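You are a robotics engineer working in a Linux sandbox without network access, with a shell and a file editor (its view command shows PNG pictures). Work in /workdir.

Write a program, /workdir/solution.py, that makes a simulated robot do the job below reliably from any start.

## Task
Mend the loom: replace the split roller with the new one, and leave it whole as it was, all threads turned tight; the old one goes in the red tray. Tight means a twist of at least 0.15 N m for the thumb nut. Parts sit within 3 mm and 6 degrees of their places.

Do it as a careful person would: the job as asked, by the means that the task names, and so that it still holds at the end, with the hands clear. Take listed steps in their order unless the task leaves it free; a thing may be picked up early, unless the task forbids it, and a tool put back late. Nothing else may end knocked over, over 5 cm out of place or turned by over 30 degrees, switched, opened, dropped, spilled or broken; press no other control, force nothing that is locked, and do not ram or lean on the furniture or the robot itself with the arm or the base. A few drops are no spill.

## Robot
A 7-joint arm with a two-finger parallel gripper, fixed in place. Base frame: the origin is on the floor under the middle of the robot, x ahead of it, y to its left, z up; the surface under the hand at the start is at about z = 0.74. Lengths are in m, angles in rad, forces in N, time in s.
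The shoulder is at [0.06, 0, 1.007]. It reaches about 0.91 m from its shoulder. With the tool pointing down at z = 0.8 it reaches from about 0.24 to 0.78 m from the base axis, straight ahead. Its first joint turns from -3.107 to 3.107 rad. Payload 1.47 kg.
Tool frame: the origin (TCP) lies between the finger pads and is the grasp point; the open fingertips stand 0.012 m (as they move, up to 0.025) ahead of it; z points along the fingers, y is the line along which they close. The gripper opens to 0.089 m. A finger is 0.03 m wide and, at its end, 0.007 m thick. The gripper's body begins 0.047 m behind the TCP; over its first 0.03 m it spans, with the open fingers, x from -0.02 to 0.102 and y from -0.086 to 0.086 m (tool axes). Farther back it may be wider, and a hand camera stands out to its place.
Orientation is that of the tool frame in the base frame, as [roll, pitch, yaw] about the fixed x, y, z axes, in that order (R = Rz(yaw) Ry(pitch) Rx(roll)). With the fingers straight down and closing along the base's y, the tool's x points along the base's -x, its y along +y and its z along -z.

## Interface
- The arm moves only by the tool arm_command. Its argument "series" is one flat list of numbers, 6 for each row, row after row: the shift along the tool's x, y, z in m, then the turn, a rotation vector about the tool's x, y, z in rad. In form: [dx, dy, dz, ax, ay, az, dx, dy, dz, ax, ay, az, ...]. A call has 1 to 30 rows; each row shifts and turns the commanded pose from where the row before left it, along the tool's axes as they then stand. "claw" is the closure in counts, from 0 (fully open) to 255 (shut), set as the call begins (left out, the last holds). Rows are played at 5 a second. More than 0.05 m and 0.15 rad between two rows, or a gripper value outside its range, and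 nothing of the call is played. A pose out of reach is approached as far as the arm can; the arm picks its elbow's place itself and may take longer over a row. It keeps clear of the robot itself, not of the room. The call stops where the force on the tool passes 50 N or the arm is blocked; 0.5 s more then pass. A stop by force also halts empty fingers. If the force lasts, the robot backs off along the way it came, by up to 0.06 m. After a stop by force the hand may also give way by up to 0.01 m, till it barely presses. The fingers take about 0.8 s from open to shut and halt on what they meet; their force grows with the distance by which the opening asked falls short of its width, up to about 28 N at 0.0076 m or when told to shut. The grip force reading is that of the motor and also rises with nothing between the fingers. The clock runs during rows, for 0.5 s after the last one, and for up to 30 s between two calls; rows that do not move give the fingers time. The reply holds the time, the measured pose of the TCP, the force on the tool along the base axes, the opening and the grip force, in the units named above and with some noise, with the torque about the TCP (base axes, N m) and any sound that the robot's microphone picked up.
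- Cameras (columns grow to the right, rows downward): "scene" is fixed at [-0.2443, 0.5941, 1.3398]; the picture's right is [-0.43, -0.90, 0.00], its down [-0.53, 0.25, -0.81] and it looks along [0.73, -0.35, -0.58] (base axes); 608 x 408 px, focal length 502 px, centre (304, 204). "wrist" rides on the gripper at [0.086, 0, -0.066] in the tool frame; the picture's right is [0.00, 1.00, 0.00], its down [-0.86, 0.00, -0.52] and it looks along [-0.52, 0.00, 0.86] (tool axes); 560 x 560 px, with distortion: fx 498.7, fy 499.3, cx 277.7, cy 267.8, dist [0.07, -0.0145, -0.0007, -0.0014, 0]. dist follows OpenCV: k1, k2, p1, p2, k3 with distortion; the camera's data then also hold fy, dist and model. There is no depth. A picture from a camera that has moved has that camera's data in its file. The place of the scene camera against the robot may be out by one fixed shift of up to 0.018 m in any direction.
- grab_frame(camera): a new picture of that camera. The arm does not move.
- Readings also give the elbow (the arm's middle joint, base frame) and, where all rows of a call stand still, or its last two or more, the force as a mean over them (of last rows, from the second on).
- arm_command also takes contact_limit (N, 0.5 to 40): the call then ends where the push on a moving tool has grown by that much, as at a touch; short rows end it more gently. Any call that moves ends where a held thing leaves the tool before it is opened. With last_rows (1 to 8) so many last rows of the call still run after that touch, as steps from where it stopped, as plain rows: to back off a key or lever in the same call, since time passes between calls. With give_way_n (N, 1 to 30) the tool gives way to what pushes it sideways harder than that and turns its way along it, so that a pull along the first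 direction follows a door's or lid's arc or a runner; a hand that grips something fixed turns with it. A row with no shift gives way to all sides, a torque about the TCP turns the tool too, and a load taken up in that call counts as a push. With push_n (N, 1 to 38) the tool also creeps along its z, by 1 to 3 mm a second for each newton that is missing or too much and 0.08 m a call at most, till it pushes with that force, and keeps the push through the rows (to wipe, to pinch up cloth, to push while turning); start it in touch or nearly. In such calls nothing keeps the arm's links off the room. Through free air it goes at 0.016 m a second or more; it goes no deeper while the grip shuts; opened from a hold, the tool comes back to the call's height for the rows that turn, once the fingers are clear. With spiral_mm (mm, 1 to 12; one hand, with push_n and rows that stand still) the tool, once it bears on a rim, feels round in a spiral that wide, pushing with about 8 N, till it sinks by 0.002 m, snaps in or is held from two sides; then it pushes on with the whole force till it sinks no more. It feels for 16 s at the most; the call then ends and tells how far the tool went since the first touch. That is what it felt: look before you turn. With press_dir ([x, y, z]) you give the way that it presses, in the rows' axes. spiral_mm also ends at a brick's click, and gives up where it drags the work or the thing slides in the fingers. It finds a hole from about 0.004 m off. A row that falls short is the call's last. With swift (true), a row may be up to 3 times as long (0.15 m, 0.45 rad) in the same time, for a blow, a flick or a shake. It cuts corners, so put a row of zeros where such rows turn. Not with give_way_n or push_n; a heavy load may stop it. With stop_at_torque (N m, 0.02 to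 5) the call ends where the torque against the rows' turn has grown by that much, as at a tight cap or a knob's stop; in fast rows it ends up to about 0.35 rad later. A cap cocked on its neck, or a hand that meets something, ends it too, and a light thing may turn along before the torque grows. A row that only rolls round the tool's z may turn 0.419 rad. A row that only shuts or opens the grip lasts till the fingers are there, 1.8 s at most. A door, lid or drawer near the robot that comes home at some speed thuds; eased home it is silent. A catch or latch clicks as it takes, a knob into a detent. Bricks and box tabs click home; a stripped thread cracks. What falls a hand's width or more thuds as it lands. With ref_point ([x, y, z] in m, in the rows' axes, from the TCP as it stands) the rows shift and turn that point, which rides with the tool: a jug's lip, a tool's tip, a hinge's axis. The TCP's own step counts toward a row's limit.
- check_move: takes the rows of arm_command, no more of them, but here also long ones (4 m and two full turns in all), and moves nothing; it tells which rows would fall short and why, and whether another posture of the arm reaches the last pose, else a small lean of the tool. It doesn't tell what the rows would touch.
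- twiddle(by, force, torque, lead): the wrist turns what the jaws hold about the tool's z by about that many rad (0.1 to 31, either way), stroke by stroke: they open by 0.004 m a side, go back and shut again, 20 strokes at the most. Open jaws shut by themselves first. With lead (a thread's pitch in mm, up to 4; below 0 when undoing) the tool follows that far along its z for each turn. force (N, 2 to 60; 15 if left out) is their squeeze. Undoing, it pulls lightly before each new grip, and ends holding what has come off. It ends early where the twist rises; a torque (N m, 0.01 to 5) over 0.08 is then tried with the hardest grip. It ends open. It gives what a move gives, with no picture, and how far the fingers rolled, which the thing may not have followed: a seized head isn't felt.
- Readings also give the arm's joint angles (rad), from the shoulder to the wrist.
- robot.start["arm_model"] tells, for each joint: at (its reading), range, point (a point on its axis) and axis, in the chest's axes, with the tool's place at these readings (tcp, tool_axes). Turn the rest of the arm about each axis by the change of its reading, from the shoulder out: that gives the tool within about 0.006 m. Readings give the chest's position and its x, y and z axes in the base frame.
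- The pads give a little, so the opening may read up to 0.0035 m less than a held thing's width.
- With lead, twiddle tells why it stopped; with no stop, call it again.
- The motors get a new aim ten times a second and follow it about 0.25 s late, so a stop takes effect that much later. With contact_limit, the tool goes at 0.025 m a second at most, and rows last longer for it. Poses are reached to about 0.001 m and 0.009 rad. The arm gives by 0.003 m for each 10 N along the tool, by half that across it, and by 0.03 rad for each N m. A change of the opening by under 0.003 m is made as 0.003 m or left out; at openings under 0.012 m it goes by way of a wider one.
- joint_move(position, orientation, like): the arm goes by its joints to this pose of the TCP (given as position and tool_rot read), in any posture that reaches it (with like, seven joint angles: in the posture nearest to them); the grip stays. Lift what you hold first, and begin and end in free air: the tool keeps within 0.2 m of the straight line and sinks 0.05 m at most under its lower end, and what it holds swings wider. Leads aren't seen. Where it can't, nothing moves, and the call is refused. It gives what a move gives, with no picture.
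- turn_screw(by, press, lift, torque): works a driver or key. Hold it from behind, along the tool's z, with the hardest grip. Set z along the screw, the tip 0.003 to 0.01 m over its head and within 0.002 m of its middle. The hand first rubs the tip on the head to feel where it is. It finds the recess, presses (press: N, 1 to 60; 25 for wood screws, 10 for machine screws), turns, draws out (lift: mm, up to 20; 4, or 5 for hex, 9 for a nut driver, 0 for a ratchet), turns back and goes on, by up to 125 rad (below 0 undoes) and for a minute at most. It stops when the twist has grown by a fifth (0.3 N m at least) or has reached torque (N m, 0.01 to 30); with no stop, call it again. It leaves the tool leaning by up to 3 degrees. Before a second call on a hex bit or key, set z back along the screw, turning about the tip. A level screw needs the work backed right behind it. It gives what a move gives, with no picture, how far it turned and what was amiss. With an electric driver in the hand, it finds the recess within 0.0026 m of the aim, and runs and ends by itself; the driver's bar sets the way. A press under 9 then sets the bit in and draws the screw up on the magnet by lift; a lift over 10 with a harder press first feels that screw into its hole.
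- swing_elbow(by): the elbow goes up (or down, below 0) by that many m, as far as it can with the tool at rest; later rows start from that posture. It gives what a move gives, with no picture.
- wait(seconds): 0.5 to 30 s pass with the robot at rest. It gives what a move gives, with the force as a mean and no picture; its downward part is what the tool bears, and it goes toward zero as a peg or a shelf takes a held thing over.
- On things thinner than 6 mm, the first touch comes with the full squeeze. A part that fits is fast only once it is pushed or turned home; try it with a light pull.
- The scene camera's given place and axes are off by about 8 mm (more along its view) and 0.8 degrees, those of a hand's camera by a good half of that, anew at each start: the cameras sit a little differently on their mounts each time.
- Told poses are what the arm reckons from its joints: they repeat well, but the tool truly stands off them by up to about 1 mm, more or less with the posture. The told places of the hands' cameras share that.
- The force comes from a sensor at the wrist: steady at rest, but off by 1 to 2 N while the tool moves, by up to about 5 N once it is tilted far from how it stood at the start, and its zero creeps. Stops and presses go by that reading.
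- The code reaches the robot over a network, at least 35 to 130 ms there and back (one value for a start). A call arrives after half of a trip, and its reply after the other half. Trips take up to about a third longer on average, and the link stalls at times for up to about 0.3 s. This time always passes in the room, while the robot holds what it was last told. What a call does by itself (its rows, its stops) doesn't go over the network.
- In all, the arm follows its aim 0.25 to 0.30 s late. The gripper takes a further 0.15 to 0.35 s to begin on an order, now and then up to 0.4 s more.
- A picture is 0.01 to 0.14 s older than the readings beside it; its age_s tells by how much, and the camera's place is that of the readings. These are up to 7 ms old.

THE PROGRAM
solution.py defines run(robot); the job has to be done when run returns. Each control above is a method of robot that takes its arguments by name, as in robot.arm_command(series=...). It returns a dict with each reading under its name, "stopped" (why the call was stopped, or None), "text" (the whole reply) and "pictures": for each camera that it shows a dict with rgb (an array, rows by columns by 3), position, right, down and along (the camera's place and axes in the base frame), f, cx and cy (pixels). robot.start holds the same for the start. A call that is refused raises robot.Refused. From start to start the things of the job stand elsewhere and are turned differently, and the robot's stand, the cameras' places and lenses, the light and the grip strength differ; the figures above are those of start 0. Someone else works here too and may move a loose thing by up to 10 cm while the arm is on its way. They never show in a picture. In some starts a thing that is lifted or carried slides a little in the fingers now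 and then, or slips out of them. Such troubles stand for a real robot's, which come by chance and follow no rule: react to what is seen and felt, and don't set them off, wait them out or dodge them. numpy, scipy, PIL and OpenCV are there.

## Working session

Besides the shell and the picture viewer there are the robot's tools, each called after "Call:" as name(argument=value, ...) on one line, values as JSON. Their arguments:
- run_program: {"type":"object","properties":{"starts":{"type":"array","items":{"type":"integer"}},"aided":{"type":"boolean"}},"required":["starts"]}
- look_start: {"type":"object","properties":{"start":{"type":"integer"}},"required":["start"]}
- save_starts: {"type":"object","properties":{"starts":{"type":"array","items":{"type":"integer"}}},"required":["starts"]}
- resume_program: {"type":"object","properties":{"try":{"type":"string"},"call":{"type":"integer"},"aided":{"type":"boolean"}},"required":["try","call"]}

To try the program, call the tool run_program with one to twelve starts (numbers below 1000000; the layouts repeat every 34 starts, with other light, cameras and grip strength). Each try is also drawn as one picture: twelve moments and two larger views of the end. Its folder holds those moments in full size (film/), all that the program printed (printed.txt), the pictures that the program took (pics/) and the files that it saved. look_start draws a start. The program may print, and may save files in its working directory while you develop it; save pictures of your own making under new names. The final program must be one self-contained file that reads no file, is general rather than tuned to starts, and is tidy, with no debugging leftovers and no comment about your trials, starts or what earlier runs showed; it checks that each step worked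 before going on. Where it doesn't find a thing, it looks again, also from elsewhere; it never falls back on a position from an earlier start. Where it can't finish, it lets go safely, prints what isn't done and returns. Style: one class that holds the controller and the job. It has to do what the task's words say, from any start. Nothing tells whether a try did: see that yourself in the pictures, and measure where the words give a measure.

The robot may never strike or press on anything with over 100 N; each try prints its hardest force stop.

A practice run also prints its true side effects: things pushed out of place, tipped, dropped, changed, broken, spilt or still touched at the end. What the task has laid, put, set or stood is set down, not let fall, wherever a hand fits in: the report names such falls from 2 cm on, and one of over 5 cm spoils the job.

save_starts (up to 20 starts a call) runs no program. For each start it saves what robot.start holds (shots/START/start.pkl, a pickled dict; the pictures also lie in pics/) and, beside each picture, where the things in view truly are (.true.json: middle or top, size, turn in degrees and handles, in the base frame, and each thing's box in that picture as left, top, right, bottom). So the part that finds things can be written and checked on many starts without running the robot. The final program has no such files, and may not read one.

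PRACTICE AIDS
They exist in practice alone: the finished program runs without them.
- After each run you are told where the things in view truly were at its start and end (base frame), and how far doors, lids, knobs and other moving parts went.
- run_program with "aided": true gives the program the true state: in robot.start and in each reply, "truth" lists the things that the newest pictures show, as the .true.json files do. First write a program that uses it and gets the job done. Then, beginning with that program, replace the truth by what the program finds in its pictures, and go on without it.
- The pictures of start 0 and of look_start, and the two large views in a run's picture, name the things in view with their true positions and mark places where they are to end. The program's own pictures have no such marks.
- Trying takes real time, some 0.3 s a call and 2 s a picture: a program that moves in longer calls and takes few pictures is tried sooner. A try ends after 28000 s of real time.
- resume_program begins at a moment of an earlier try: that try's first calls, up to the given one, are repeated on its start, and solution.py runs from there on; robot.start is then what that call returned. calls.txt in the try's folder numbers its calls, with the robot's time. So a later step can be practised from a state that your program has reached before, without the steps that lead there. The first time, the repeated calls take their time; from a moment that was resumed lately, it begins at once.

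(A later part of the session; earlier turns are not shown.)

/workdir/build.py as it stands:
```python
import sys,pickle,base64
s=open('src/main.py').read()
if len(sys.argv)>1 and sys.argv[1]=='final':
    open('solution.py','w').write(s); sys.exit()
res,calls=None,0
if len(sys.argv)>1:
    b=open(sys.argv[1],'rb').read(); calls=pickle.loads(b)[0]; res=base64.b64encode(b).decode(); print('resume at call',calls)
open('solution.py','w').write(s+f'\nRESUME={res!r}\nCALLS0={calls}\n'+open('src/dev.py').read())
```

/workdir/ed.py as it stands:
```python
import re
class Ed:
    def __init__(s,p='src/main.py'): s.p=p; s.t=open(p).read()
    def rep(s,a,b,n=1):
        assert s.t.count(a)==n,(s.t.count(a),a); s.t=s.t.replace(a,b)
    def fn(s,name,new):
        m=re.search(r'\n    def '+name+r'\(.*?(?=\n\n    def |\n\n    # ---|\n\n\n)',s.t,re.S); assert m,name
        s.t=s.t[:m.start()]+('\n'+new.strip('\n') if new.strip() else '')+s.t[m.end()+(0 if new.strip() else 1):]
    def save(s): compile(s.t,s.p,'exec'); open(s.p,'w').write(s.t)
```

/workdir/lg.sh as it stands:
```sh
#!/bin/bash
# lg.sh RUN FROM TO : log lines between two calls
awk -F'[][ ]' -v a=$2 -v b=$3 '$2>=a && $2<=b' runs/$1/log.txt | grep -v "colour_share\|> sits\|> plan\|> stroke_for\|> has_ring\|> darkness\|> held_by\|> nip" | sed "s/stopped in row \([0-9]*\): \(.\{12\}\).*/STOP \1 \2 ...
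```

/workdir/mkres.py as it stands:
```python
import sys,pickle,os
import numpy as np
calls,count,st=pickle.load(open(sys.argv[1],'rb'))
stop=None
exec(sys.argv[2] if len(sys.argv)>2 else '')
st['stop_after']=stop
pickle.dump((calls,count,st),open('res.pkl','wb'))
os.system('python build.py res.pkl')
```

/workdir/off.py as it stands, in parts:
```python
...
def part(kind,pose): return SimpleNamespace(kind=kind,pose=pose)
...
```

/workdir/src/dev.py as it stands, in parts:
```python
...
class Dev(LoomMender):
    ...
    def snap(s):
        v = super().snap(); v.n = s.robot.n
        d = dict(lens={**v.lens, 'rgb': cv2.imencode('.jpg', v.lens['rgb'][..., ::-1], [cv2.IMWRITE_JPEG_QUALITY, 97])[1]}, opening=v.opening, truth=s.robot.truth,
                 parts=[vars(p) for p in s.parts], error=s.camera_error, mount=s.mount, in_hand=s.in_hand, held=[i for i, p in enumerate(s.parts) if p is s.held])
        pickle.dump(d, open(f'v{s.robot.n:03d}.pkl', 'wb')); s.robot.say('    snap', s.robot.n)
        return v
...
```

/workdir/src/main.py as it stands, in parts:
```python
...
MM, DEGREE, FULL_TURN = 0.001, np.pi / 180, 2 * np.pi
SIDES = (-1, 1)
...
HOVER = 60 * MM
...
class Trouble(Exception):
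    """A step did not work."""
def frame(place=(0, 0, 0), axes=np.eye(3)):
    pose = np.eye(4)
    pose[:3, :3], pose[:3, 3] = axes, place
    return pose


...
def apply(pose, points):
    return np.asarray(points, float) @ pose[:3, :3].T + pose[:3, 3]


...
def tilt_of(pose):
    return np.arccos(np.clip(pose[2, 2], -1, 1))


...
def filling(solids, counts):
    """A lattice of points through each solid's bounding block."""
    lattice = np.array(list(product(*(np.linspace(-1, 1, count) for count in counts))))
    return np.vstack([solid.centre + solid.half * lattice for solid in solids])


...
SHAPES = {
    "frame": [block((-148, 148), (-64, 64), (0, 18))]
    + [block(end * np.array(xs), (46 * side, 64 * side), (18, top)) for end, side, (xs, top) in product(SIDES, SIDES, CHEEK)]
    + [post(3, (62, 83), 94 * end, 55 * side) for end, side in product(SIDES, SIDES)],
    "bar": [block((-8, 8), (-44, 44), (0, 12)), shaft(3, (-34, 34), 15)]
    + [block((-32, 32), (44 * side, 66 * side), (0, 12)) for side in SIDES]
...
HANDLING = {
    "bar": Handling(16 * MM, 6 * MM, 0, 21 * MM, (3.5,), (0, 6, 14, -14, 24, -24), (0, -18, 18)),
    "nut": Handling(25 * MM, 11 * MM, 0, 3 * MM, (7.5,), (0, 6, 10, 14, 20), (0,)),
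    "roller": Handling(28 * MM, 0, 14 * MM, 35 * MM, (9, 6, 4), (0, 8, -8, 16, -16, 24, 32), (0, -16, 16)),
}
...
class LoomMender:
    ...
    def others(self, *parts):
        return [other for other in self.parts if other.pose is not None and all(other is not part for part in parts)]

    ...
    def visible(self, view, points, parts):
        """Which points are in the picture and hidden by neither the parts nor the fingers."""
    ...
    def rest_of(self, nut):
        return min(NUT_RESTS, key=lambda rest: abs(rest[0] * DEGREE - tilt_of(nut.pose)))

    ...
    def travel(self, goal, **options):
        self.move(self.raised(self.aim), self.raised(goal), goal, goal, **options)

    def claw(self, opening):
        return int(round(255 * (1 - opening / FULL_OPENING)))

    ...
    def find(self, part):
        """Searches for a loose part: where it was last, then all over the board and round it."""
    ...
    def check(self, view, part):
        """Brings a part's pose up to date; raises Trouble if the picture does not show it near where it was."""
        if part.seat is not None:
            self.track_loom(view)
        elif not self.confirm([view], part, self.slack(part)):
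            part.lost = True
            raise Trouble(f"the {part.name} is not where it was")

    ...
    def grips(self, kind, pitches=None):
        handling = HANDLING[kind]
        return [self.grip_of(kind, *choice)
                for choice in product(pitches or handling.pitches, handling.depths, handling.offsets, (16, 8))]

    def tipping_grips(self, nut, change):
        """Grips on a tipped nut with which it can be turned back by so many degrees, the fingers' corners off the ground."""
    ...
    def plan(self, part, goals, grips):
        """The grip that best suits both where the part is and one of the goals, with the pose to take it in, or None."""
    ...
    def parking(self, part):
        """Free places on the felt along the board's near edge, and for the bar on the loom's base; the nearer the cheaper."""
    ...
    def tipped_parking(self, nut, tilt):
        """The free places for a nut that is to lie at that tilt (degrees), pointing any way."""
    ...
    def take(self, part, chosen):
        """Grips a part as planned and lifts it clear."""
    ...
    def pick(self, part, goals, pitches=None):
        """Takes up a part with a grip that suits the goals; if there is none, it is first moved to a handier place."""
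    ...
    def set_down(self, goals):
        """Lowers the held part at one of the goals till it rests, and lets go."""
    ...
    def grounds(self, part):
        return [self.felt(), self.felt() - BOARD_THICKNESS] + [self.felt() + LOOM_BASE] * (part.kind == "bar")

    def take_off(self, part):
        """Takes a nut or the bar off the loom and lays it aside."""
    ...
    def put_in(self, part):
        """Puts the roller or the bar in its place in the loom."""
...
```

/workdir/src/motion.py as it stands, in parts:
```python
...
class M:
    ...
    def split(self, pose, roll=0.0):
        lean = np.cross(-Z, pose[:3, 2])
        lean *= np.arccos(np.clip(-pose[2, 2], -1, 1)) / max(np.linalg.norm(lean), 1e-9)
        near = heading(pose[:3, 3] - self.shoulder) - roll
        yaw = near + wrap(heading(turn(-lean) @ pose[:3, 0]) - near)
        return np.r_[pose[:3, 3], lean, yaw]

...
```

```bash
cd /workdir && ./lg.sh 018_start22 79 112 190
```

```text
[79 0s] STEP 2 take_off thumb nut
[79 0s] > relocate thumb nut
[80 162s] . 6 {'claw': 0} [547.4 347.1 956.7] F [-0.17, 0.45, -0.65] T -0.03 w 0.0888 q7 -0.124 
[81 162s] snap 1
[81 162s] fit [1] frame 8 0.6 moved [ 0.1 -0.4 0. 0. 0. 0.3] err [-0.3 1.3 0.5]
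[81 162s] fit [1] nut 1 0.12 moved [ 0.1 0.2 -0.2 -0.6 -0. -0. ] err [ 4.3 45.9 77.8]
[81 162s] = sits False
[81 162s] > find thumb nut
[82 164s] . 6 {'claw': 0} [ 509.1 279.1 1010.6] F [-0.47, 0.49, -0.72] T -0.09 w 0.0888 q7 0.129 
[83 164s] snap 2
[83 164s] recognise [2] thumb nut ('at', array([535.5, 303.3, 757.5]), 'tilt', 52.0, 'err', array([-0.6, 2.1, 0.5])) cpu 1.3
[83 164s] > examine thumb nut
[84 170s] . 18 {'claw': 0} [572. 255.9 929.2] F [-0.08, -0.04, -0.28] T 0.0 w 0.0888 q7 1.299 
[85 170s] snap 3
[86 176s] . 25 {'claw': 0} [515.6 344.4 929.2] F [-0.06, 0.18, -0.24] T -0.02 w 0.0888 q7 -1.503 
[87 176s] snap 4
[88 180s] . 18 {'claw': 0} [509.3 279.4 932.3] F [-0.51, 0.95, -0.94] T -0.12 w 0.0888 q7 0.017 
[89 180s] snap 5
[89 180s] recognise [3, 4, 5] thumb nut ('at', array([535.9, 302.3, 757.5]), 'tilt', 52.0, 'err', array([0. , 1.6, 0.5])) cpu 4.3
[89 180s] = examine True
[89 180s] > lay_aside thumb nut
[89 180s] plan 0.0 [ 0. -12.1 20.4 820.9 -473.9 971.7] 0.041 spin 0.0 cpu 0.5
[89 180s] > take thumb nut
[90 188s] . 11 {'claw': 137} [544. 299.9 839.4] F [-0.15, 0.29, -0.27] T 0.01 w 0.0416 q7 -0.311 
[91 188s] snap 6
[91 188s] fit [6] nut 1 0.0 moved [0. 0. 0. 0. 0. 0.] err [0. 1.6 0.5]
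[91 188s] ! take the thumb nut is not where it was
[91 188s] ! lay_aside the thumb nut is not where it was
[91 188s] > stand_clear
[91 188s] > let_go
[92 189s] . 1 {'claw': 137} [544.1 299.9 839.5] F [-0.31, 0.13, -0.13] T 0.0 w 0.0416 q7 -0.311 
[93 191s] . 4 [544.2 299.9 884.9] F [-0.44, 0.18, 0.01] T 0.01 w 0.0416 q7 -0.297 
[94 192s] . 1 [544.1 299.8 884.6] F [-0.14, 0.26, -0.18] T 0.01 w 0.0416 q7 -0.297 
[94 192s] > relocate thumb nut
[95 194s] . 5 {'claw': 0} [546.8 346.7 957.1] F [-0.34, 0.44, -0.27] T -0.04 w 0.0888 q7 -0.058 
[96 194s] snap 7
[96 194s] fit [7] frame 8 0.59 moved [-0.1 0. -0. 0. 0. 0.5] err [-0.4 1.3 0.5]
[96 194s] fit [7] nut 1 0.13 moved [ 0. 0.1 -0.2 -0.6 0. -0. ] err [ 4.2 46.1 77.8]
[96 194s] = sits False
[96 194s] > find thumb nut
[97 196s] . 6 {'claw': 0} [ 501.2 280.4 1010.4] F [-0.66, 0.77, -0.69] T -0.13 w 0.0888 q7 0.077 
[98 196s] snap 8
[98 196s] recognise [8] thumb nut ('at', array([535.6, 303. , 757.5]), 'tilt', 52.0, 'err', array([-0.4, 2. , 0.5])) cpu 1.3
[98 196s] > examine thumb nut
[99 202s] . 18 {'claw': 0} [571.8 255.4 929.8] F [-0.54, 0.07, -0.36] T -0.01 w 0.0888 q7 1.377 
[100 202s] snap 9
[101 208s] . 25 {'claw': 0} [515.4 344.3 929.9] F [-0.31, 0.11, -0.34] T 0.0 w 0.0888 q7 -1.45 
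[102 208s] snap 10
[103 213s] . 18 {'claw': 0} [508.9 279.2 933.4] F [-0.52, 0.88, -0.8] T -0.12 w 0.0888 q7 0.002 
[104 213s] snap 11
[104 213s] recognise [9, 10, 11] thumb nut ('at', array([535.9, 302.3, 757.5]), 'tilt', 52.0, 'err', array([-0.1, 1.6, 0.5])) cpu 4.3
[104 213s] = examine True
[104 213s] > lay_aside thumb nut
[104 213s] plan 0.0 [ 0. -12.1 20.4 820.9 -473.9 971.7] 0.041 spin -0.0 cpu 0.5
[104 213s] > take thumb nut
[105 221s] . 11 {'claw': 137} [544.1 300.3 839.6] F [-0.04, 0.22, -0.34] T 0.0 w 0.0416 q7 -0.229 
[106 221s] snap 12
[106 221s] fit [12] nut 1 0.0 moved [0. 0. 0. 0. 0. 0.] err [-0.1 1.6 0.5]
[106 221s] ! take the thumb nut is not where it was
[106 221s] ! lay_aside the thumb nut is not where it was
[106 221s] > stand_clear
[106 221s] > let_go
[107 222s] . 1 {'claw': 137} [544.1 300.2 839.7] F [-0.18, 0.18, -0.31] T 0.0 w 0.0416 q7 -0.227 
[108 223s] . 4 [544. 299.8 884.8] F [-0.47, -0.19, -0.03] T -0.01 w 0.0416 q7 -0.225 
[109 224s] . 1 [544. 299.8 884.7] F [-0.28, -0.06, -0.36] T -0.01 w 0.0416 q7 -0.225 
[109 224s] > relocate thumb nut
[110 226s] . 5 {'claw': 0} [547.1 346.6 957.5] F [-0.27, 0.58, -0.42] T -0.03 w 0.0888 q7 -0.005 
[111 226s] snap 13
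[111 226s] fit [13] frame 8 0.6 moved [ 0.1 0.2 -0. 0. 0. -0.2] err [-0.2 1.5 0.5]
[111 226s] fit [13] nut 1 0.13 moved [-0.1 0.2 -0.1 -0.6 0. 0. ] err [ 4.4 46.3 77.9]
[111 226s] = sits False
[111 226s] > find thumb nut
[112 228s] . 6 {'claw': 0} [ 500.9 280.1 1010.8] F [-0.86, 0.63, -0.77] T -0.09 w 0.0888 q7 0.01 
```

```bash
cd /workdir && python drops.py '015_*' 2>&1 | cut -c1-200; python drops.py '013_*' '012_*' 2>&1 | cut -c1-200
```

```text
015_start1 [143 273s thumb nut 30 ['row 1'] hand [ 94.  55. 126.] -> (array([94., 55., 88.]), -126.0, 0)
015_start17 [313 523s thumb nut 14 ['row 7'] hand [ 52. -90. 133.] -> (array([  37., -134.,    8.]), 172.0, 0)
015_start17 [494 795s thumb nut 29 ['row 6'] hand [ 139. -131.  133.] -> (array([ 151., -133.,    8.]), 115.0, 0)
015_start18 [155 296s spring bar 8 ['row 5'] hand [ 94.   1. 107.] -> (array([95.,  0., 71.]), 0.0, 0)
015_start18 [172 317s spring bar 8 ['row 8'] hand [ 94.   0. 118.] -> (array([94.,  1., 71.]), 0.0, 0)
015_start22 [74 154s thumb nut 24 ['row 13'] hand [ 133. -101.  134.] -> (array([123., -91.,  10.]), 134.0, 52)
015_start22 [208 427s spring bar 18 [] hand [ -38. -135.   56.] -> (array([ -37., -135.,    9.]), 90.0, 0)
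015_start25 [213 382s new roller 23 ['row 6'] hand [-52. 187. 143.] -> (array([-60., 206.,   2.]), -2.0, 82)
015_start7 [79 162s thumb nut 29 ['row 21'] hand [ 130. -118.  133.] -> (array([ 124., -112.,    8.]), 104.0, 0)
015_start7 [395 689s thumb nut 30 ['row 5'] hand [ 137. -135.  133.] -> (array([ 145., -131.,   10.]), 193.0, 52)
Traceback (most recent call last):
  File "/workdir/drops.py", line 5, in <module>
    L=open(run+'/log.txt').read().split('\n')
      ~~~~^^^^^^^^^^^^^^^^
FileNotFoundError: [Errno 2] No such file or directory: 'runs/012_start11/log.txt'
```

```bash
cd /workdir && python - <<'E'
from ed import Ed
e=Ed()
e.rep('(7.5,), (0, 6, 10, 14, 20), (0,)),','(7.5,), (0, 6, 10, 14, -14, 20, 30), (0, 6, -6)),')
e.rep('roll > 2.4 or','roll > 2.75 or')
e.rep('range(-28, 67, 4) if change else [0], (16, 8))','range(-28, 67, 4) if change else (0, 14, -14, 28), (16, 8))')
e.rep('''for shift in np.array([0, -3, 3, -6, 6]) * MM * bool(change))''','''for shift in np.array([0, -3, 3, -6, 6]) * MM * bool(change or first))''')
e.fn('approach','''
    def approach(self, part, grip, goal):
        """Hovers with open fingers over where the part is to be gripped and, unless it is hidden, checks that it is there."""
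        self.grip = grip
        self.travel(goal @ frame(-HOVER * Z), claw=self.claw(grip.opening))
        view, points = self.snap(), apply(part.pose, filling(SHAPES[part.kind], (3, 3, 2)))
        in_sight, unhidden = (self.visible(view, points, parts).sum() for parts in ([], self.others(part, self.board)))
        if part.seat is not None or unhidden > 0.6 * in_sight:
            self.check(view, part)
''')
e.fn('lay_aside','''
    def lay_aside(self, part):
        """Lays a part that has fallen on something, or tipped over, upright in a free place."""
        bar = self.bars[self.end]
        for _ in range(8):
            if part.lost:
                self.find(part)
            height = part.pose[2, 3] - HANDLING[part.kind].rest
            if tilt_of(part.pose) < 0.02 and min(abs(height - level) for level in self.grounds(part)) < 2 * MM:
                return
            places, chosen = self.plan_rescue(part)
            if not chosen and bar.seat is not None and all(self.nuts[self.end, side].seat is None for side in SIDES):
                self.take_off(bar)
            else:
                self.take(part, chosen)
                self.set_down(places)
        raise Trouble(f"the {part.name} does not stay upright")
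''')
e.rep('''    def in_tray(self):''','''    def plan_rescue(self, part):
        """Free places for a fallen part, and the plan to take it there; a tipped nut is turned toward upright if it can be."""
        if part.kind != "nut" or tilt_of(part.pose) < 0.5:
            places = self.parking(part)
            return places, self.plan(part, places, self.grips(part.kind))
        tilt, _, better = self.rest_of(part)
        for target in (better, tilt):
            places = self.tipped_parking(part, target)
            chosen = self.plan(part, places, self.tipping_grips(part, tilt - target))
            if chosen:
                break
        return places, chosen

    def in_tray(self):''')
e.rep('''            self.lay_aside(nut)
            self.pick(nut''','''            self.lay_aside(nut)
            self.put_in(self.bars[self.end])
            self.pick(nut''')
e.save()
E
python mkres.py runs/015_start22/state2.pkl "
count=2; stop=2
for p in st['parts']:
    if p.kind=='nut' and p.seat is None: p.lost=True
"
```

```text
resume at call 79
```

Call:
resume_program(try="015_start22", call=79, aided=true)

```text
start 22: the program ran to its end; ended at 313 s after 68 calls; force stops 0; side effects: none; picture: runs/019_start22/film.png
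truly, at the start (base frame, m): roller middle [0.435, 0.534, 0.793], turned 45.0 degrees; spring bar middle [0.453, 0.515, 0.823], turned -45.0 degrees; roller middle [0.281, 0.657, 0.766], turned -79.0 degrees; spring bar middle [0.586, 0.383, 0.823], turned -45.0 degrees; thumb nut middle [0.414, 0.477, 0.834], turned -45.0 degrees; thumb nut middle [0.492, 0.554, 0.834], turned -45.0 degrees; thumb nut middle [0.547, 0.344, 0.834], turned -45.0 degrees; thumb nut middle [0.625, 0.421, 0.834], turned -45.0 degrees; split roller middle [0.604, 0.364, 0.793], turned 45.0 degrees; scrap tray top [0.714, 0.247, 0.756], turned -45.0 degrees
truly, at the end (base frame, m): roller middle [0.435, 0.535, 0.793], turned 45.0 degrees; spring bar middle [0.453, 0.516, 0.823], turned -45.0 degrees; roller middle [0.281, 0.657, 0.766], turned -79.0 degrees; spring bar middle [0.586, 0.383, 0.823], turned -45.0 degrees; thumb nut middle [0.414, 0.477, 0.834], turned -45.0 degrees; thumb nut middle [0.492, 0.555, 0.834], turned -45.0 degrees; thumb nut middle [0.495, 0.284, 0.76], turned 126.0 degrees; thumb nut middle [0.625, 0.422, 0.834], turned -45.0 degrees; split roller middle [0.604, 0.365, 0.793], turned 45.0 degrees; scrap tray top [0.714, 0.248, 0.756], turned -45.0 degrees; green project board middle [0.509, 0.41, 0.748], turned -45.0 degrees; loom frame middle [0.52, 0.45, 0.793], turned -45.0 degrees; red tray middle [0.714, 0.248, 0.763], turned -45.0 degrees
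The loom is mended.
```

```bash
cd /workdir && ./lg.sh 019_start22 89 150 170 | grep -v "snap\|claw': 0\|> examine\|= examine\|= sits"; python drops.py 019_start22 >/dev/null 2>&1; ls runs/019_start22/v*.pkl | wc -l
```

```text
[89 180s] recognise [3, 4, 5] thumb nut ('at', array([536. , 302.5, 757.5]), 'tilt', 52.0, 'err', array([0. , 1.8, 0.5])) cpu 4.9
[89 180s] > lay_aside thumb nut
[89 180s] plan 0.93 [ -1.4 -13.8 22.8 1040.1 -359. 1042.5] 0.041 spin -0.0 cpu 2.2
[89 180s] > take thumb nut
[90 190s] . 9 {'claw': 137} [534.7 291. 840.1] F [-0.42, 0.73, -0.71] T -0.04 w 0.0416 q7 -0.412 
[91 190s] fit [6] nut 1 0.67 moved [ 0.1 -0.1 -0.1 -0. 15.4 -12. ] err [-0.2 1.6 0.5]
[92 192s] . 2 [541.1 297. 807. ] F [-0.5, 0.3, -0.7] T -0.04 w 0.0416 q7 -0.419 
[93 194s] . 9 {'cl': 3.0} [545.5 301.5 782.7] F [-0.5, 0.6, -0.5] T -0.04 w 0.0416 q7 -0.436 
[94 196s] . 1 {'claw': 255} [545.2 301.4 782.5] F [-0.54, 0.43, -0.36] T -0.05 w 0.024 q7 -0.436 
[95 196s] fit [7] nut 1 0.0 moved [0. 0. 0. 0. 0. 0.] err [-1.4 0.6 0.4]
[95 196s] in hand vs aim [-0. -0. 0. 0. -0. -0.] vs first 
[96 197s] . 3 {'cl': 5} [544.7 301.4 790.5] F [-0.5, 0.4, -1.3] T -0.04 w 0.024 q7 -0.428 
[96 197s] > set_down
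[97 201s] . 13 [509.5 271.6 812.7] F [-0.39, 0.51, -1.3] T -0.03 w 0.024 q7 -0.506 
[99 203s] . 8 {'cl': 3.0} [510. 271.5 797.6] F [-0.6, 0.5, -0.3] T -0.05 w 0.01 q7 -0.531 ['STOP 7 the held thi
[100 204s] . 3 {'cl': 3.0} [509.9 271.5 797.6] F [-0.7, 0.3, -0.2] T -0.04 w 0.01 q7 -0.531 ['STOP 2 the force on
[100 204s] > let_go
[101 206s] . 1 {'claw': 137} [509.8 271.5 797.6] F [-0.69, 0.44, -0.56] T -0.04 w 0.0416 q7 -0.529 
[102 207s] . 4 [502.8 262.8 841.3] F [-0.68, 0.37, -0.53] T -0.04 w 0.0416 q7 -0.464 
[102 207s] > find thumb nut
[104 210s] recognise [9] thumb nut ('at', array([502. , 278.6, 764.2]), 'tilt', 90.0, 'err', array([0.6, 1.9, 0.2])) cpu 1.6
[110 226s] recognise [10, 11, 12] thumb nut ('at', array([501.7, 278.1, 764.2]), 'tilt', 90.0, 'err', array([0.4, 1.4, 0.2])) cpu 4.3
[110 226s] plan 2.27 [ 0. -18.9 18.3 1501. 0. -0. ] 0.041 spin 0.0 cpu 5.0
[110 226s] > take thumb nut
[111 240s] . 19 {'claw': 137} [517.3 261.7 843.1] F [-0.37, 0.26, -0.43] T -0.01 w 0.0416 q7 1.262 
[112 240s] fit [13] nut 1 0.59 moved [ 0.2 0. -0.2 0. 5.1 -0. ] err [0. 1.4 0.2]
[113 242s] . 2 [514.9 263.9 807.9] F [-0.2, -0.1, -0.6] T -0.01 w 0.0416 q7 1.276 
[114 244s] . 9 {'cl': 3.0} [513.7 264.7 782.6] F [-0.7, 0.1, -0.3] T 0.0 w 0.0416 q7 1.278 
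[115 246s] . 1 {'claw': 255} [513.8 264.7 782.6] F [-0.5, 0.16, -0.26] T -0.01 w 0.024 q7 1.278 
[116 246s] fit [14] nut 1 0.6 moved [ 0.2 1.1 0. 0. -0. 0. ] err [-0.7 2.2 -0.9]
[116 246s] in hand vs aim [ 0.2 1.1 0. -0. 0. 0. ] vs first [ 8.5 1.7 3.4 -320.1 -929. 494.2]
[117 248s] . 3 {'cl': 5} [513.5 264.5 790.4] F [-0.6, 0.0, -0.7] T -0.02 w 0.024 q7 1.278 
[117 248s] > set_down
[118 254s] . 27 [490.4 280.7 813.8] F [-1.12, 0.71, -2.18] T -0.16 w 0.024 q7 -2.154 
[120 257s] . 9 {'cl': 3.0} [489.8 280.4 790. ] F [-0.8, 1.1, -1.4] T -0.16 w 0.024 q7 -2.337 
[121 260s] . 15 {'cl': 3.0} [489.9 280.3 782.5] F [-1.0, 1.0, -0.8] T -0.16 w 0.024 q7 -2.375 ['STOP 9 the force on
[122 261s] . 10 {'cl': 3.0} [489.9 280.3 782.4] F [-0.9, 1.0, -0.8] T -0.14 w 0.024 q7 -2.375 ['STOP 4 the force on
[122 261s] > let_go
[123 262s] . 1 {'claw': 137} [489.9 280.3 782.4] F [-0.86, 1.05, -0.95] T -0.16 w 0.0412 q7 -2.374 
[124 264s] . 4 [472.2 262. 819.9] F [-1.0, 1.02, -1.02] T -0.17 w 0.0412 q7 -2.077 
[124 264s] > find thumb nut
[126 267s] recognise [16] thumb nut ('at', array([487.3, 279.4, 757.5]), 'tilt', 52.0, 'err', array([-0.9, 0.5, 0.5])) cpu 1.2
[132 283s] recognise [17, 18, 19] thumb nut ('at', array([487.2, 279. , 757.5]), 'tilt', 52.0, 'err', array([-1.4, 0.4, 0.4])) cpu 4.1
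[132 283s] plan 4.0 [ 0. -15.5 26.9 1047.2 0. 0. ] 0.041 spin 0.0 cpu 2.6
[132 283s] > take thumb nut
[133 292s] . 10 {'claw': 137} [488.9 281.1 845.7] F [0.15, 0.14, -0.7] T -0.01 w 0.0408 q7 0.279 
[134 292s] fit [20] nut 1 0.62 moved [-0.3 0.4 0.5 -0. 0.8 -0.6] err [-1.1 1.2 0.4]
[135 294s] . 2 [492.9 285.2 810.8] F [-0.3, 0.1, -0.5] T -0.02 w 0.0408 q7 0.33 
[136 296s] . 9 {'cl': 3.0} [495.7 288.4 785.8] F [-0.3, 0.1, -0.4] T -0.01 w 0.0408 q7 0.367 
[137 298s] . 1 {'claw': 255} [495.8 288.3 785.9] F [-0.26, -0.03, -0.39] T -0.01 w 0.024 q7 0.367 
[138 298s] fit [21] nut 1 0.58 moved [ 0.4 0.4 -0.3 0. 0. 0. ] err [-1. 0.6 0. ]
[138 298s] in hand vs aim [ 0.4 0.4 -0.3 -0. 0. 0. ] vs first [ 0.2 6.3 0.6 457.2 0. -0. ]
[139 299s] . 3 {'cl': 5} [495.6 287.8 793.7] F [-0.1, 0.3, -1.1] T -0.02 w 0.024 q7 0.363 
[139 299s] > set_down
[140 305s] . 22 [479.9 280.1 808. ] F [0.62, 1.27, -1.52] T -0.16 w 0.024 q7 2.56 
[142 307s] . 8 {'cl': 3.0} [480.2 280.2 784.3] F [0.1, 1.2, -1.5] T -0.2 w 0.024 q7 2.571 
[143 309s] . 15 {'cl': 3.0} [480.1 280.2 779.6] F [-0.1, 1.1, -0.9] T -0.19 w 0.024 q7 2.571 ['STOP 6 the force on
[144 310s] . 11 {'cl': 3.0} [480. 280.2 779.6] F [-0.5, 1.3, -0.4] T -0.23 w 0.024 q7 2.573 ['STOP 3 the force on
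[144 310s] > let_go
[145 312s] . 1 {'claw': 137} [479.9 280.2 779.6] F [0.01, 1.3, -0.84] T -0.2 w 0.0412 q7 2.573 
[146 313s] . 4 [442.3 270.3 802.3] F [-0.17, 0.97, -0.68] T -0.19 w 0.0412 q7 2.648 
[147 313s] fit [23] nut 1 0.67 moved [-0.7 -0.7 -0. 0. 0. 0. ] err [-1.4 0.7 -0.1]
[147 313s] END
23
```

```bash
cd /workdir && python build.py
```

```text
(no output)
```

Call:
run_program(starts=[2,6,9,12,23,30], aided=true)

```text
start 2: the program ran to its end; ended at 466 s after 253 calls; force stops 0; side effects: none; picture: runs/020_start2/film.png
truly, at the start (base frame, m): roller middle [0.4, 0.569, 0.793], turned 45.0 degrees; spring bar middle [0.418, 0.551, 0.823], turned -45.0 degrees; roller middle [0.284, 0.597, 0.766], turned 4.0 degrees; spring bar middle [0.551, 0.418, 0.823], turned -45.0 degrees; thumb nut middle [0.379, 0.512, 0.834], turned -45.0 degrees; thumb nut middle [0.457, 0.59, 0.834], turned -45.0 degrees; thumb nut middle [0.512, 0.379, 0.834], turned -45.0 degrees; thumb nut middle [0.59, 0.457, 0.834], turned -45.0 degrees; split roller middle [0.569, 0.4, 0.793], turned 45.0 degrees; scrap tray top [0.679, 0.283, 0.756], turned -45.0 degrees; green project board middle [0.474, 0.445, 0.748], turned -45.0 degrees; loom frame middle [0.484, 0.484, 0.793], turned -45.0 degrees; red tray middle [0.679, 0.283, 0.763], turned -45.0 degrees
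truly, at the end (base frame, m): roller middle [0.405, 0.565, 0.793], turned 45.0 degrees; spring bar middle [0.423, 0.547, 0.823], turned -45.0 degrees; roller middle [0.575, 0.397, 0.793], turned -135.0 degrees; spring bar middle [0.557, 0.415, 0.823], turned -45.0 degrees; thumb nut middle [0.384, 0.508, 0.834], turned -45.0 degrees; thumb nut middle [0.462, 0.586, 0.834], turned -45.0 degrees; thumb nut middle [0.459, 0.318, 0.76], turned -22.0 degrees; thumb nut middle [0.517, 0.26, 0.76], turned 38.0 degrees; split roller middle [0.68, 0.282, 0.77], turned 45.0 degrees; scrap tray top [0.679, 0.283, 0.756], turned -45.0 degrees; red tray middle [0.679, 0.283, 0.763], turned -45.0 degrees; green project board middle [0.474, 0.445, 0.748], turned -45.0 degrees; loom frame middle [0.49, 0.481, 0.793], turned -45.0 degrees; leaflet middle [0.738, 0.65, 0.873], turned -54.0 degrees
Stopped: row 1 steps farther than a row can; nothing moved. Not done: screw on the far thumb nut; screw on the near thumb nut; tighten a thumb nut at the other end; tighten a thumb nut at the other end; check the result.

start 6: the program ran to its end; ended at 459 s after 245 calls; force stops 0; side effects: none; picture: runs/020_start6/film.png
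truly, at the start (base frame, m): roller middle [0.435, 0.534, 0.793], turned 45.0 degrees; spring bar middle [0.453, 0.515, 0.823], turned -45.0 degrees; roller middle [0.284, 0.622, 0.766], turned 23.0 degrees; spring bar middle [0.586, 0.383, 0.823], turned -45.0 degrees; thumb nut middle [0.414, 0.477, 0.834], turned -45.0 degrees; thumb nut middle [0.492, 0.554, 0.834], turned -45.0 degrees; thumb nut middle [0.547, 0.344, 0.834], turned -45.0 degrees; thumb nut middle [0.625, 0.421, 0.834], turned -45.0 degrees; split roller middle [0.605, 0.364, 0.793], turned 45.0 degrees; scrap tray top [0.714, 0.247, 0.756], turned -45.0 degrees
truly, at the end (base frame, m): roller middle [0.433, 0.533, 0.793], turned 43.0 degrees; spring bar middle [0.45, 0.514, 0.823], turned -47.0 degrees; roller middle [0.596, 0.358, 0.793], turned 43.0 degrees; spring bar middle [0.579, 0.378, 0.823], turned -47.0 degrees; thumb nut middle [0.41, 0.477, 0.834], turned -47.0 degrees; thumb nut middle [0.49, 0.552, 0.834], turned -47.0 degrees; thumb nut middle [0.495, 0.284, 0.76], turned -8.0 degrees; thumb nut middle [0.552, 0.227, 0.76], turned 173.0 degrees; split roller middle [0.712, 0.246, 0.77], turned 45.0 degrees; red tray middle [0.714, 0.247, 0.763], turned -45.0 degrees; green project board middle [0.509, 0.41, 0.748], turned -45.0 degrees; loom frame middle [0.515, 0.446, 0.793], turned -47.0 degrees
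Stopped: row 1 steps farther than a row can; nothing moved. Not done: screw on the far thumb nut; screw on the near thumb nut; tighten a thumb nut at the other end; tighten a thumb nut at the other end; check the result.

start 9: the program ran to its end; ended at 797 s after 438 calls; force stops 0; side effects: none; picture: runs/020_start9/film.png
truly, at the start (base frame, m): roller middle [0.328, 0.499, 0.793], turned 45.0 degrees; spring bar middle [0.347, 0.48, 0.823], turned -45.0 degrees; roller middle [0.208, 0.634, 0.766], turned -114.0 degrees; spring bar middle [0.48, 0.347, 0.823], turned -45.0 degrees; thumb nut middle [0.308, 0.441, 0.834], turned -45.0 degrees; thumb nut middle [0.386, 0.519, 0.834], turned -45.0 degrees; thumb nut middle [0.441, 0.308, 0.834], turned -45.0 degrees; thumb nut middle [0.519, 0.386, 0.834], turned -45.0 degrees; split roller middle [0.498, 0.329, 0.793], turned 45.0 degrees; scrap tray top [0.608, 0.212, 0.756], turned -45.0 degrees; red tray middle [0.608, 0.212, 0.763], turned -45.0 degrees; green project board middle [0.403, 0.375, 0.748], turned -45.0 degrees; loom frame middle [0.414, 0.414, 0.793], turned -45.0 degrees
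truly, at the end (base frame, m): roller middle [0.318, 0.495, 0.793], turned 37.0 degrees; spring bar middle [0.334, 0.474, 0.823], turned -53.0 degrees; roller middle [0.462, 0.303, 0.793], turned -143.0 degrees; spring bar middle [0.446, 0.325, 0.823], turned -53.0 degrees; thumb nut middle [0.29, 0.441, 0.834], turned -72.0 degrees; thumb nut middle [0.377, 0.508, 0.834], turned -73.0 degrees; thumb nut middle [0.403, 0.291, 0.834], turned -9.0 degrees; thumb nut middle [0.491, 0.358, 0.834], turned -138.0 degrees; loom frame middle [0.39, 0.399, 0.793], turned -53.0 degrees; green project board middle [0.403, 0.375, 0.748], turned -45.0 degrees; red tray middle [0.608, 0.212, 0.763], turned -45.0 degrees; leaflet middle [0.694, 0.535, 0.873], turned -61.0 degrees
Trying again: the fingers did not close on the thumb nut.
The loom is mended.

start 12: the program ran to its end; ended at 920 s after 361 calls; force stops 0; side effects: none; picture: runs/020_start12/film.png
truly, at the start (base frame, m): roller middle [0.4, 0.569, 0.793], turned 45.0 degrees; spring bar middle [0.418, 0.551, 0.823], turned -45.0 degrees; roller middle [0.33, 0.583, 0.766], turned -135.0 degrees; spring bar middle [0.551, 0.418, 0.823], turned -45.0 degrees; thumb nut middle [0.379, 0.512, 0.834], turned -45.0 degrees; thumb nut middle [0.457, 0.59, 0.834], turned -45.0 degrees; thumb nut middle [0.512, 0.379, 0.834], turned -45.0 degrees; thumb nut middle [0.59, 0.457, 0.834], turned -45.0 degrees; split roller middle [0.569, 0.4, 0.793], turned 45.0 degrees; scrap tray top [0.679, 0.283, 0.756], turned -45.0 degrees
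truly, at the end (base frame, m): roller middle [0.409, 0.563, 0.793], turned 45.0 degrees; spring bar middle [0.427, 0.544, 0.823], turned -45.0 degrees; roller middle [0.577, 0.392, 0.793], turned -136.0 degrees; spring bar middle [0.559, 0.411, 0.823], turned -45.0 degrees; thumb nut middle [0.388, 0.506, 0.834], turned -45.0 degrees; thumb nut middle [0.466, 0.583, 0.834], turned -45.0 degrees; thumb nut middle [0.459, 0.318, 0.76], turned 113.0 degrees; thumb nut middle [0.515, 0.261, 0.76], turned 38.0 degrees; split roller middle [0.68, 0.282, 0.77], turned 45.0 degrees; scrap tray top [0.679, 0.283, 0.756], turned -45.0 degrees; red tray middle [0.679, 0.283, 0.763], turned -45.0 degrees; green project board middle [0.474, 0.445, 0.748], turned -45.0 degrees; loom frame middle [0.493, 0.477, 0.793], turned -45.0 degrees; leaflet middle [0.726, 0.656, 0.873], turned -28.0 degrees
Trying again: the spring bar slipped out of the fingers.
Trying again: there is no way to grip the spring bar.
Trying again: there is no way to grip the spring bar.
Trying again: there is no way to grip the spring bar.
Trying again: there is no way to grip the spring bar.
Trying again: there is no way to grip the spring bar.
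Trying again: there is no way to grip the spring bar.
Trying again: there is no way to grip the spring bar.
Trying again: the split roller slipped out of the fingers.
Trying again: the thumb nut is not where it was.
Stopped: row 1 steps farther than a row can; nothing moved. Not done: screw on the far thumb nut; screw on the near thumb nut; tighten a thumb nut at the other end; tighten a thumb nut at the other end; check the result.

start 23: the program ran to its end; ended at 720 s after 413 calls; force stops 0; side effects: none; picture: runs/020_start23/film.png
truly, at the start (base frame, m): roller middle [0.364, 0.534, 0.793], turned 45.0 degrees; spring bar middle [0.383, 0.515, 0.823], turned -45.0 degrees; roller middle [0.33, 0.695, 0.766], turned -114.0 degrees; spring bar middle [0.515, 0.383, 0.823], turned -45.0 degrees; thumb nut middle [0.344, 0.477, 0.834], turned -45.0 degrees; thumb nut middle [0.421, 0.554, 0.834], turned -45.0 degrees; thumb nut middle [0.477, 0.344, 0.834], turned -45.0 degrees; thumb nut middle [0.554, 0.421, 0.834], turned -45.0 degrees; split roller middle [0.534, 0.364, 0.793], turned 45.0 degrees; scrap tray top [0.643, 0.247, 0.756], turned -45.0 degrees; red tray middle [0.643, 0.247, 0.763], turned -45.0 degrees; green project board middle [0.438, 0.41, 0.748], turned -45.0 degrees; loom frame middle [0.449, 0.449, 0.793], turned -45.0 degrees
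truly, at the end (base frame, m): roller middle [0.367, 0.539, 0.793], turned 49.0 degrees; spring bar middle [0.387, 0.522, 0.823], turned -41.0 degrees; roller middle [0.549, 0.382, 0.793], turned -131.0 degrees; spring bar middle [0.528, 0.398, 0.823], turned -41.0 degrees; thumb nut middle [0.351, 0.481, 0.834], turned -65.0 degrees; thumb nut middle [0.423, 0.563, 0.834], turned -65.0 degrees; thumb nut middle [0.493, 0.357, 0.834], turned 160.0 degrees; thumb nut middle [0.565, 0.44, 0.834], turned -59.0 degrees; split roller middle [0.644, 0.25, 0.77], turned 45.0 degrees; scrap tray top [0.644, 0.248, 0.756], turned -45.0 degrees; loom frame middle [0.458, 0.46, 0.793], turned -41.0 degrees; leaflet middle [0.711, 0.523, 0.873], turned -45.0 degrees; green project board middle [0.439, 0.411, 0.748], turned -45.0 degrees; red tray middle [0.644, 0.248, 0.763], turned -45.0 degrees
The loom is mended.

start 30: the program ran to its end; ended at 914 s after 486 calls; force stops 0; side effects: none; picture: runs/020_start30/film.png
truly, at the start (base frame, m): roller middle [0.364, 0.605, 0.793], turned 45.0 degrees; spring bar middle [0.383, 0.586, 0.823], turned -45.0 degrees; roller middle [0.288, 0.548, 0.766], turned -45.0 degrees; spring bar middle [0.515, 0.453, 0.823], turned -45.0 degrees; thumb nut middle [0.344, 0.547, 0.834], turned -45.0 degrees; thumb nut middle [0.421, 0.625, 0.834], turned -45.0 degrees; thumb nut middle [0.477, 0.414, 0.834], turned -45.0 degrees; thumb nut middle [0.554, 0.492, 0.834], turned -45.0 degrees; split roller middle [0.534, 0.435, 0.793], turned 45.0 degrees; scrap tray top [0.643, 0.318, 0.756], turned -45.0 degrees; red tray middle [0.643, 0.318, 0.763], turned -45.0 degrees; green project board middle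 [0.438, 0.481, 0.748], turned -45.0 degrees; loom frame middle [0.449, 0.52, 0.793], turned -45.0 degrees
truly, at the end (base frame, m): roller middle [0.397, 0.583, 0.793], turned 51.0 degrees; spring bar middle [0.417, 0.567, 0.823], turned -39.0 degrees; roller middle [0.584, 0.432, 0.793], turned -129.0 degrees; spring bar middle [0.564, 0.448, 0.823], turned -39.0 degrees; thumb nut middle [0.383, 0.524, 0.834], turned -61.0 degrees; thumb nut middle [0.452, 0.609, 0.834], turned -62.0 degrees; thumb nut middle [0.529, 0.405, 0.834], turned -163.0 degrees; thumb nut middle [0.598, 0.491, 0.834], turned 80.0 degrees; split roller middle [0.645, 0.318, 0.77], turned 45.0 degrees; scrap tray top [0.644, 0.318, 0.756], turned -45.0 degrees; loom frame middle [0.49, 0.507, 0.793], turned -39.0 degrees; red tray middle [0.644, 0.318, 0.763], turned -45.0 degrees; green project board middle [0.439, 0.481, 0.748], turned -45.0 degrees; leaflet middle [0.664, 0.712, 0.873], turned -48.0 degrees
Trying again: the arm did not arrive: out of reach.
Trying again: the arm did not arrive: out of reach.
Trying again: the arm did not arrive: out of reach.
The loom is mended.
```

```bash
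cd /workdir && cat > drift.py <<'E'
import sys,re,glob
import numpy as np
for run in sorted(sum([glob.glob('runs/'+a) for a in sys.argv[1:]],[])):
    out=[];cur=None
    for l in open(run+'/log.txt'):
        if 'STEP' in l: cur=[l.split('STEP')[1].split()[0]+':']; out.append(cur)
        m=re.search(r'\[(\d+) .*fit \[\d+\] frame \d+ (\S+) moved \[(.*?)\]',l)
        if m and cur[0]!='1:':
            d=np.array(m[3].split(),float)
            if np.hypot(*d[:2])>1.2 or abs(d[5])>10: cur.append(f'{m[1]}({d[0]:.0f},{d[1]:.0f},{np.degrees(d[5]/1000):.0f}°)')
    print(run[5:],' '.join(' '.join(c) for c in out if len(c)>1))
E
python drift.py '020_*'
```

```text
020_start12 3: 95(1,-0,0°) 101(2,0,-0°) 107(1,-0,-0°) 113(2,0,-0°) 125(3,1,-0°) 131(1,0,-0°)
020_start2 3: 139(-1,1,0°) 145(1,-0,0°)
020_start23 8: 229(-1,0,-0°) 246(0,1,0°)
020_start30 8: 251(1,-3,-1°) 257(1,1,0°) 263(2,1,0°) 269(1,1,1°) 275(1,1,1°) 281(2,2,1°) 287(1,3,1°) 293(2,3,1°) 299(0,3,1°) 305(1,0,-0°) 312(2,0,0°) 324(2,1,-0°) 330(2,0,-0°) 336(1,1,0°) 9: 397(6,-1,-0°) 403(2,-0,0°) 409(2,-0,0°) 415(2,-1,0°)
020_start6 
020_start9 9: 361(-0,-1,-0°) 373(-0,-1,-0°)
```

```bash
cd /workdir && grep -n " ! \|STEP" runs/020_start12/log.txt | cut -c1-100 | head -50; python drops.py 020_start12; grep " ! \|STEP" runs/020_start9/log.txt runs/020_start30/log.txt | cut -c1-120
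```

```text
1:[0 0s] STEP 1 survey
41:[21 49s] STEP 2 take_off thumb nut
125:[86 173s] STEP 3 take_off thumb nut
219:[158 298s] STEP 4 take_off spring bar
233:[165 311s]  ! set_down the spring bar slipped out of the fingers
262:[178 342s]  ! take there is no way to grip the spring bar
263:[178 342s]  ! lay_aside there is no way to grip the spring bar
289:[189 393s]  ! take there is no way to grip the spring bar
290:[189 393s]  ! lay_aside there is no way to grip the spring bar
316:[200 445s]  ! take there is no way to grip the spring bar
317:[200 445s]  ! lay_aside there is no way to grip the spring bar
343:[211 495s]  ! take there is no way to grip the spring bar
344:[211 495s]  ! lay_aside there is no way to grip the spring bar
370:[222 546s]  ! take there is no way to grip the spring bar
371:[222 546s]  ! lay_aside there is no way to grip the spring bar
397:[233 599s]  ! take there is no way to grip the spring bar
398:[233 599s]  ! lay_aside there is no way to grip the spring bar
424:[244 652s]  ! take there is no way to grip the spring bar
425:[244 652s]  ! lay_aside there is no way to grip the spring bar
449:[255 702s] STEP 5 scrap split roller
468:[264 742s]  ! set_down the split roller slipped out of the fingers
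514:[286 775s] STEP 6 put_in new roller
546:[303 810s] STEP 7 put_in spring bar
575:[317 832s] STEP 8 fasten thumb nut
586:[319 836s]  ! take the thumb nut is not where it was
587:[319 836s]  ! pick the thumb nut is not where it was
020_start12 [165 311s spring bar 11 ['row 8'] hand [  0.   0. 124.] -> (array([10., -0., 26.]), 0.0, 0)
020_start12 [264 742s split roller 14 ['row 6'] hand [184.  -0. 135.] -> (array([120.,  -1.,  40.]), 89.0, 27)
runs/020_start9/log.txt:[0 0s] STEP 1 survey
runs/020_start9/log.txt:[21 51s] STEP 2 take_off thumb nut
runs/020_start9/log.txt:[85 181s] STEP 3 take_off thumb nut
runs/020_start9/log.txt:[157 310s] STEP 4 take_off spring bar
runs/020_start9/log.txt:[171 334s] STEP 5 scrap split roller
runs/020_start9/log.txt:[190 367s] STEP 6 put_in new roller
runs/020_start9/log.txt:[205 401s] STEP 7 put_in spring bar
runs/020_start9/log.txt:[228 435s] STEP 8 fasten thumb nut
runs/020_start9/log.txt:[233 446s]  ! take the fingers did not close on the thumb nut
runs/020_start9/log.txt:[233 446s]  ! pick the fingers did not close on the thumb nut
runs/020_start9/log.txt:[323 608s] STEP 9 fasten thumb nut
runs/020_start9/log.txt:[401 749s] STEP 10 fasten thumb nut
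runs/020_start9/log.txt:[419 770s] STEP 11 fasten thumb nut
runs/020_start9/log.txt:[433 788s] STEP 12 inspect
runs/020_start30/log.txt:[0 0s] STEP 1 survey
runs/020_start30/log.txt:[21 50s] STEP 2 take_off thumb nut
runs/020_start30/log.txt:[93 190s] STEP 3 take_off thumb nut
runs/020_start30/log.txt:[165 322s] STEP 4 take_off spring bar
runs/020_start30/log.txt:[179 346s] STEP 5 scrap split roller
runs/020_start30/log.txt:[198 380s] STEP 6 put_in new roller
runs/020_start30/log.txt:[213 427s] STEP 7 put_in spring bar
runs/020_start30/log.txt:[227 451s] STEP 8 fasten thumb nut
runs/020_start30/log.txt:[300 609s]  ! tighten the arm did not arrive: out of reach
runs/020_start30/log.txt:[302 610s]  ! let_go the arm did not arrive: out of reach
runs/020_start30/log.txt:[302 610s]  ! stand_clear the arm did not arrive: out of reach
runs/020_start30/log.txt:[355 714s]  ! let_go the arm did not arrive: out of reach
runs/020_start30/log.txt:[374 738s] STEP 9 fasten thumb nut
runs/020_start30/log.txt:[458 876s] STEP 10 fasten thumb nut
runs/020_start30/log.txt:[470 892s] STEP 11 fasten thumb nut
runs/020_start30/log.txt:[481 906s] STEP 12 inspect
```

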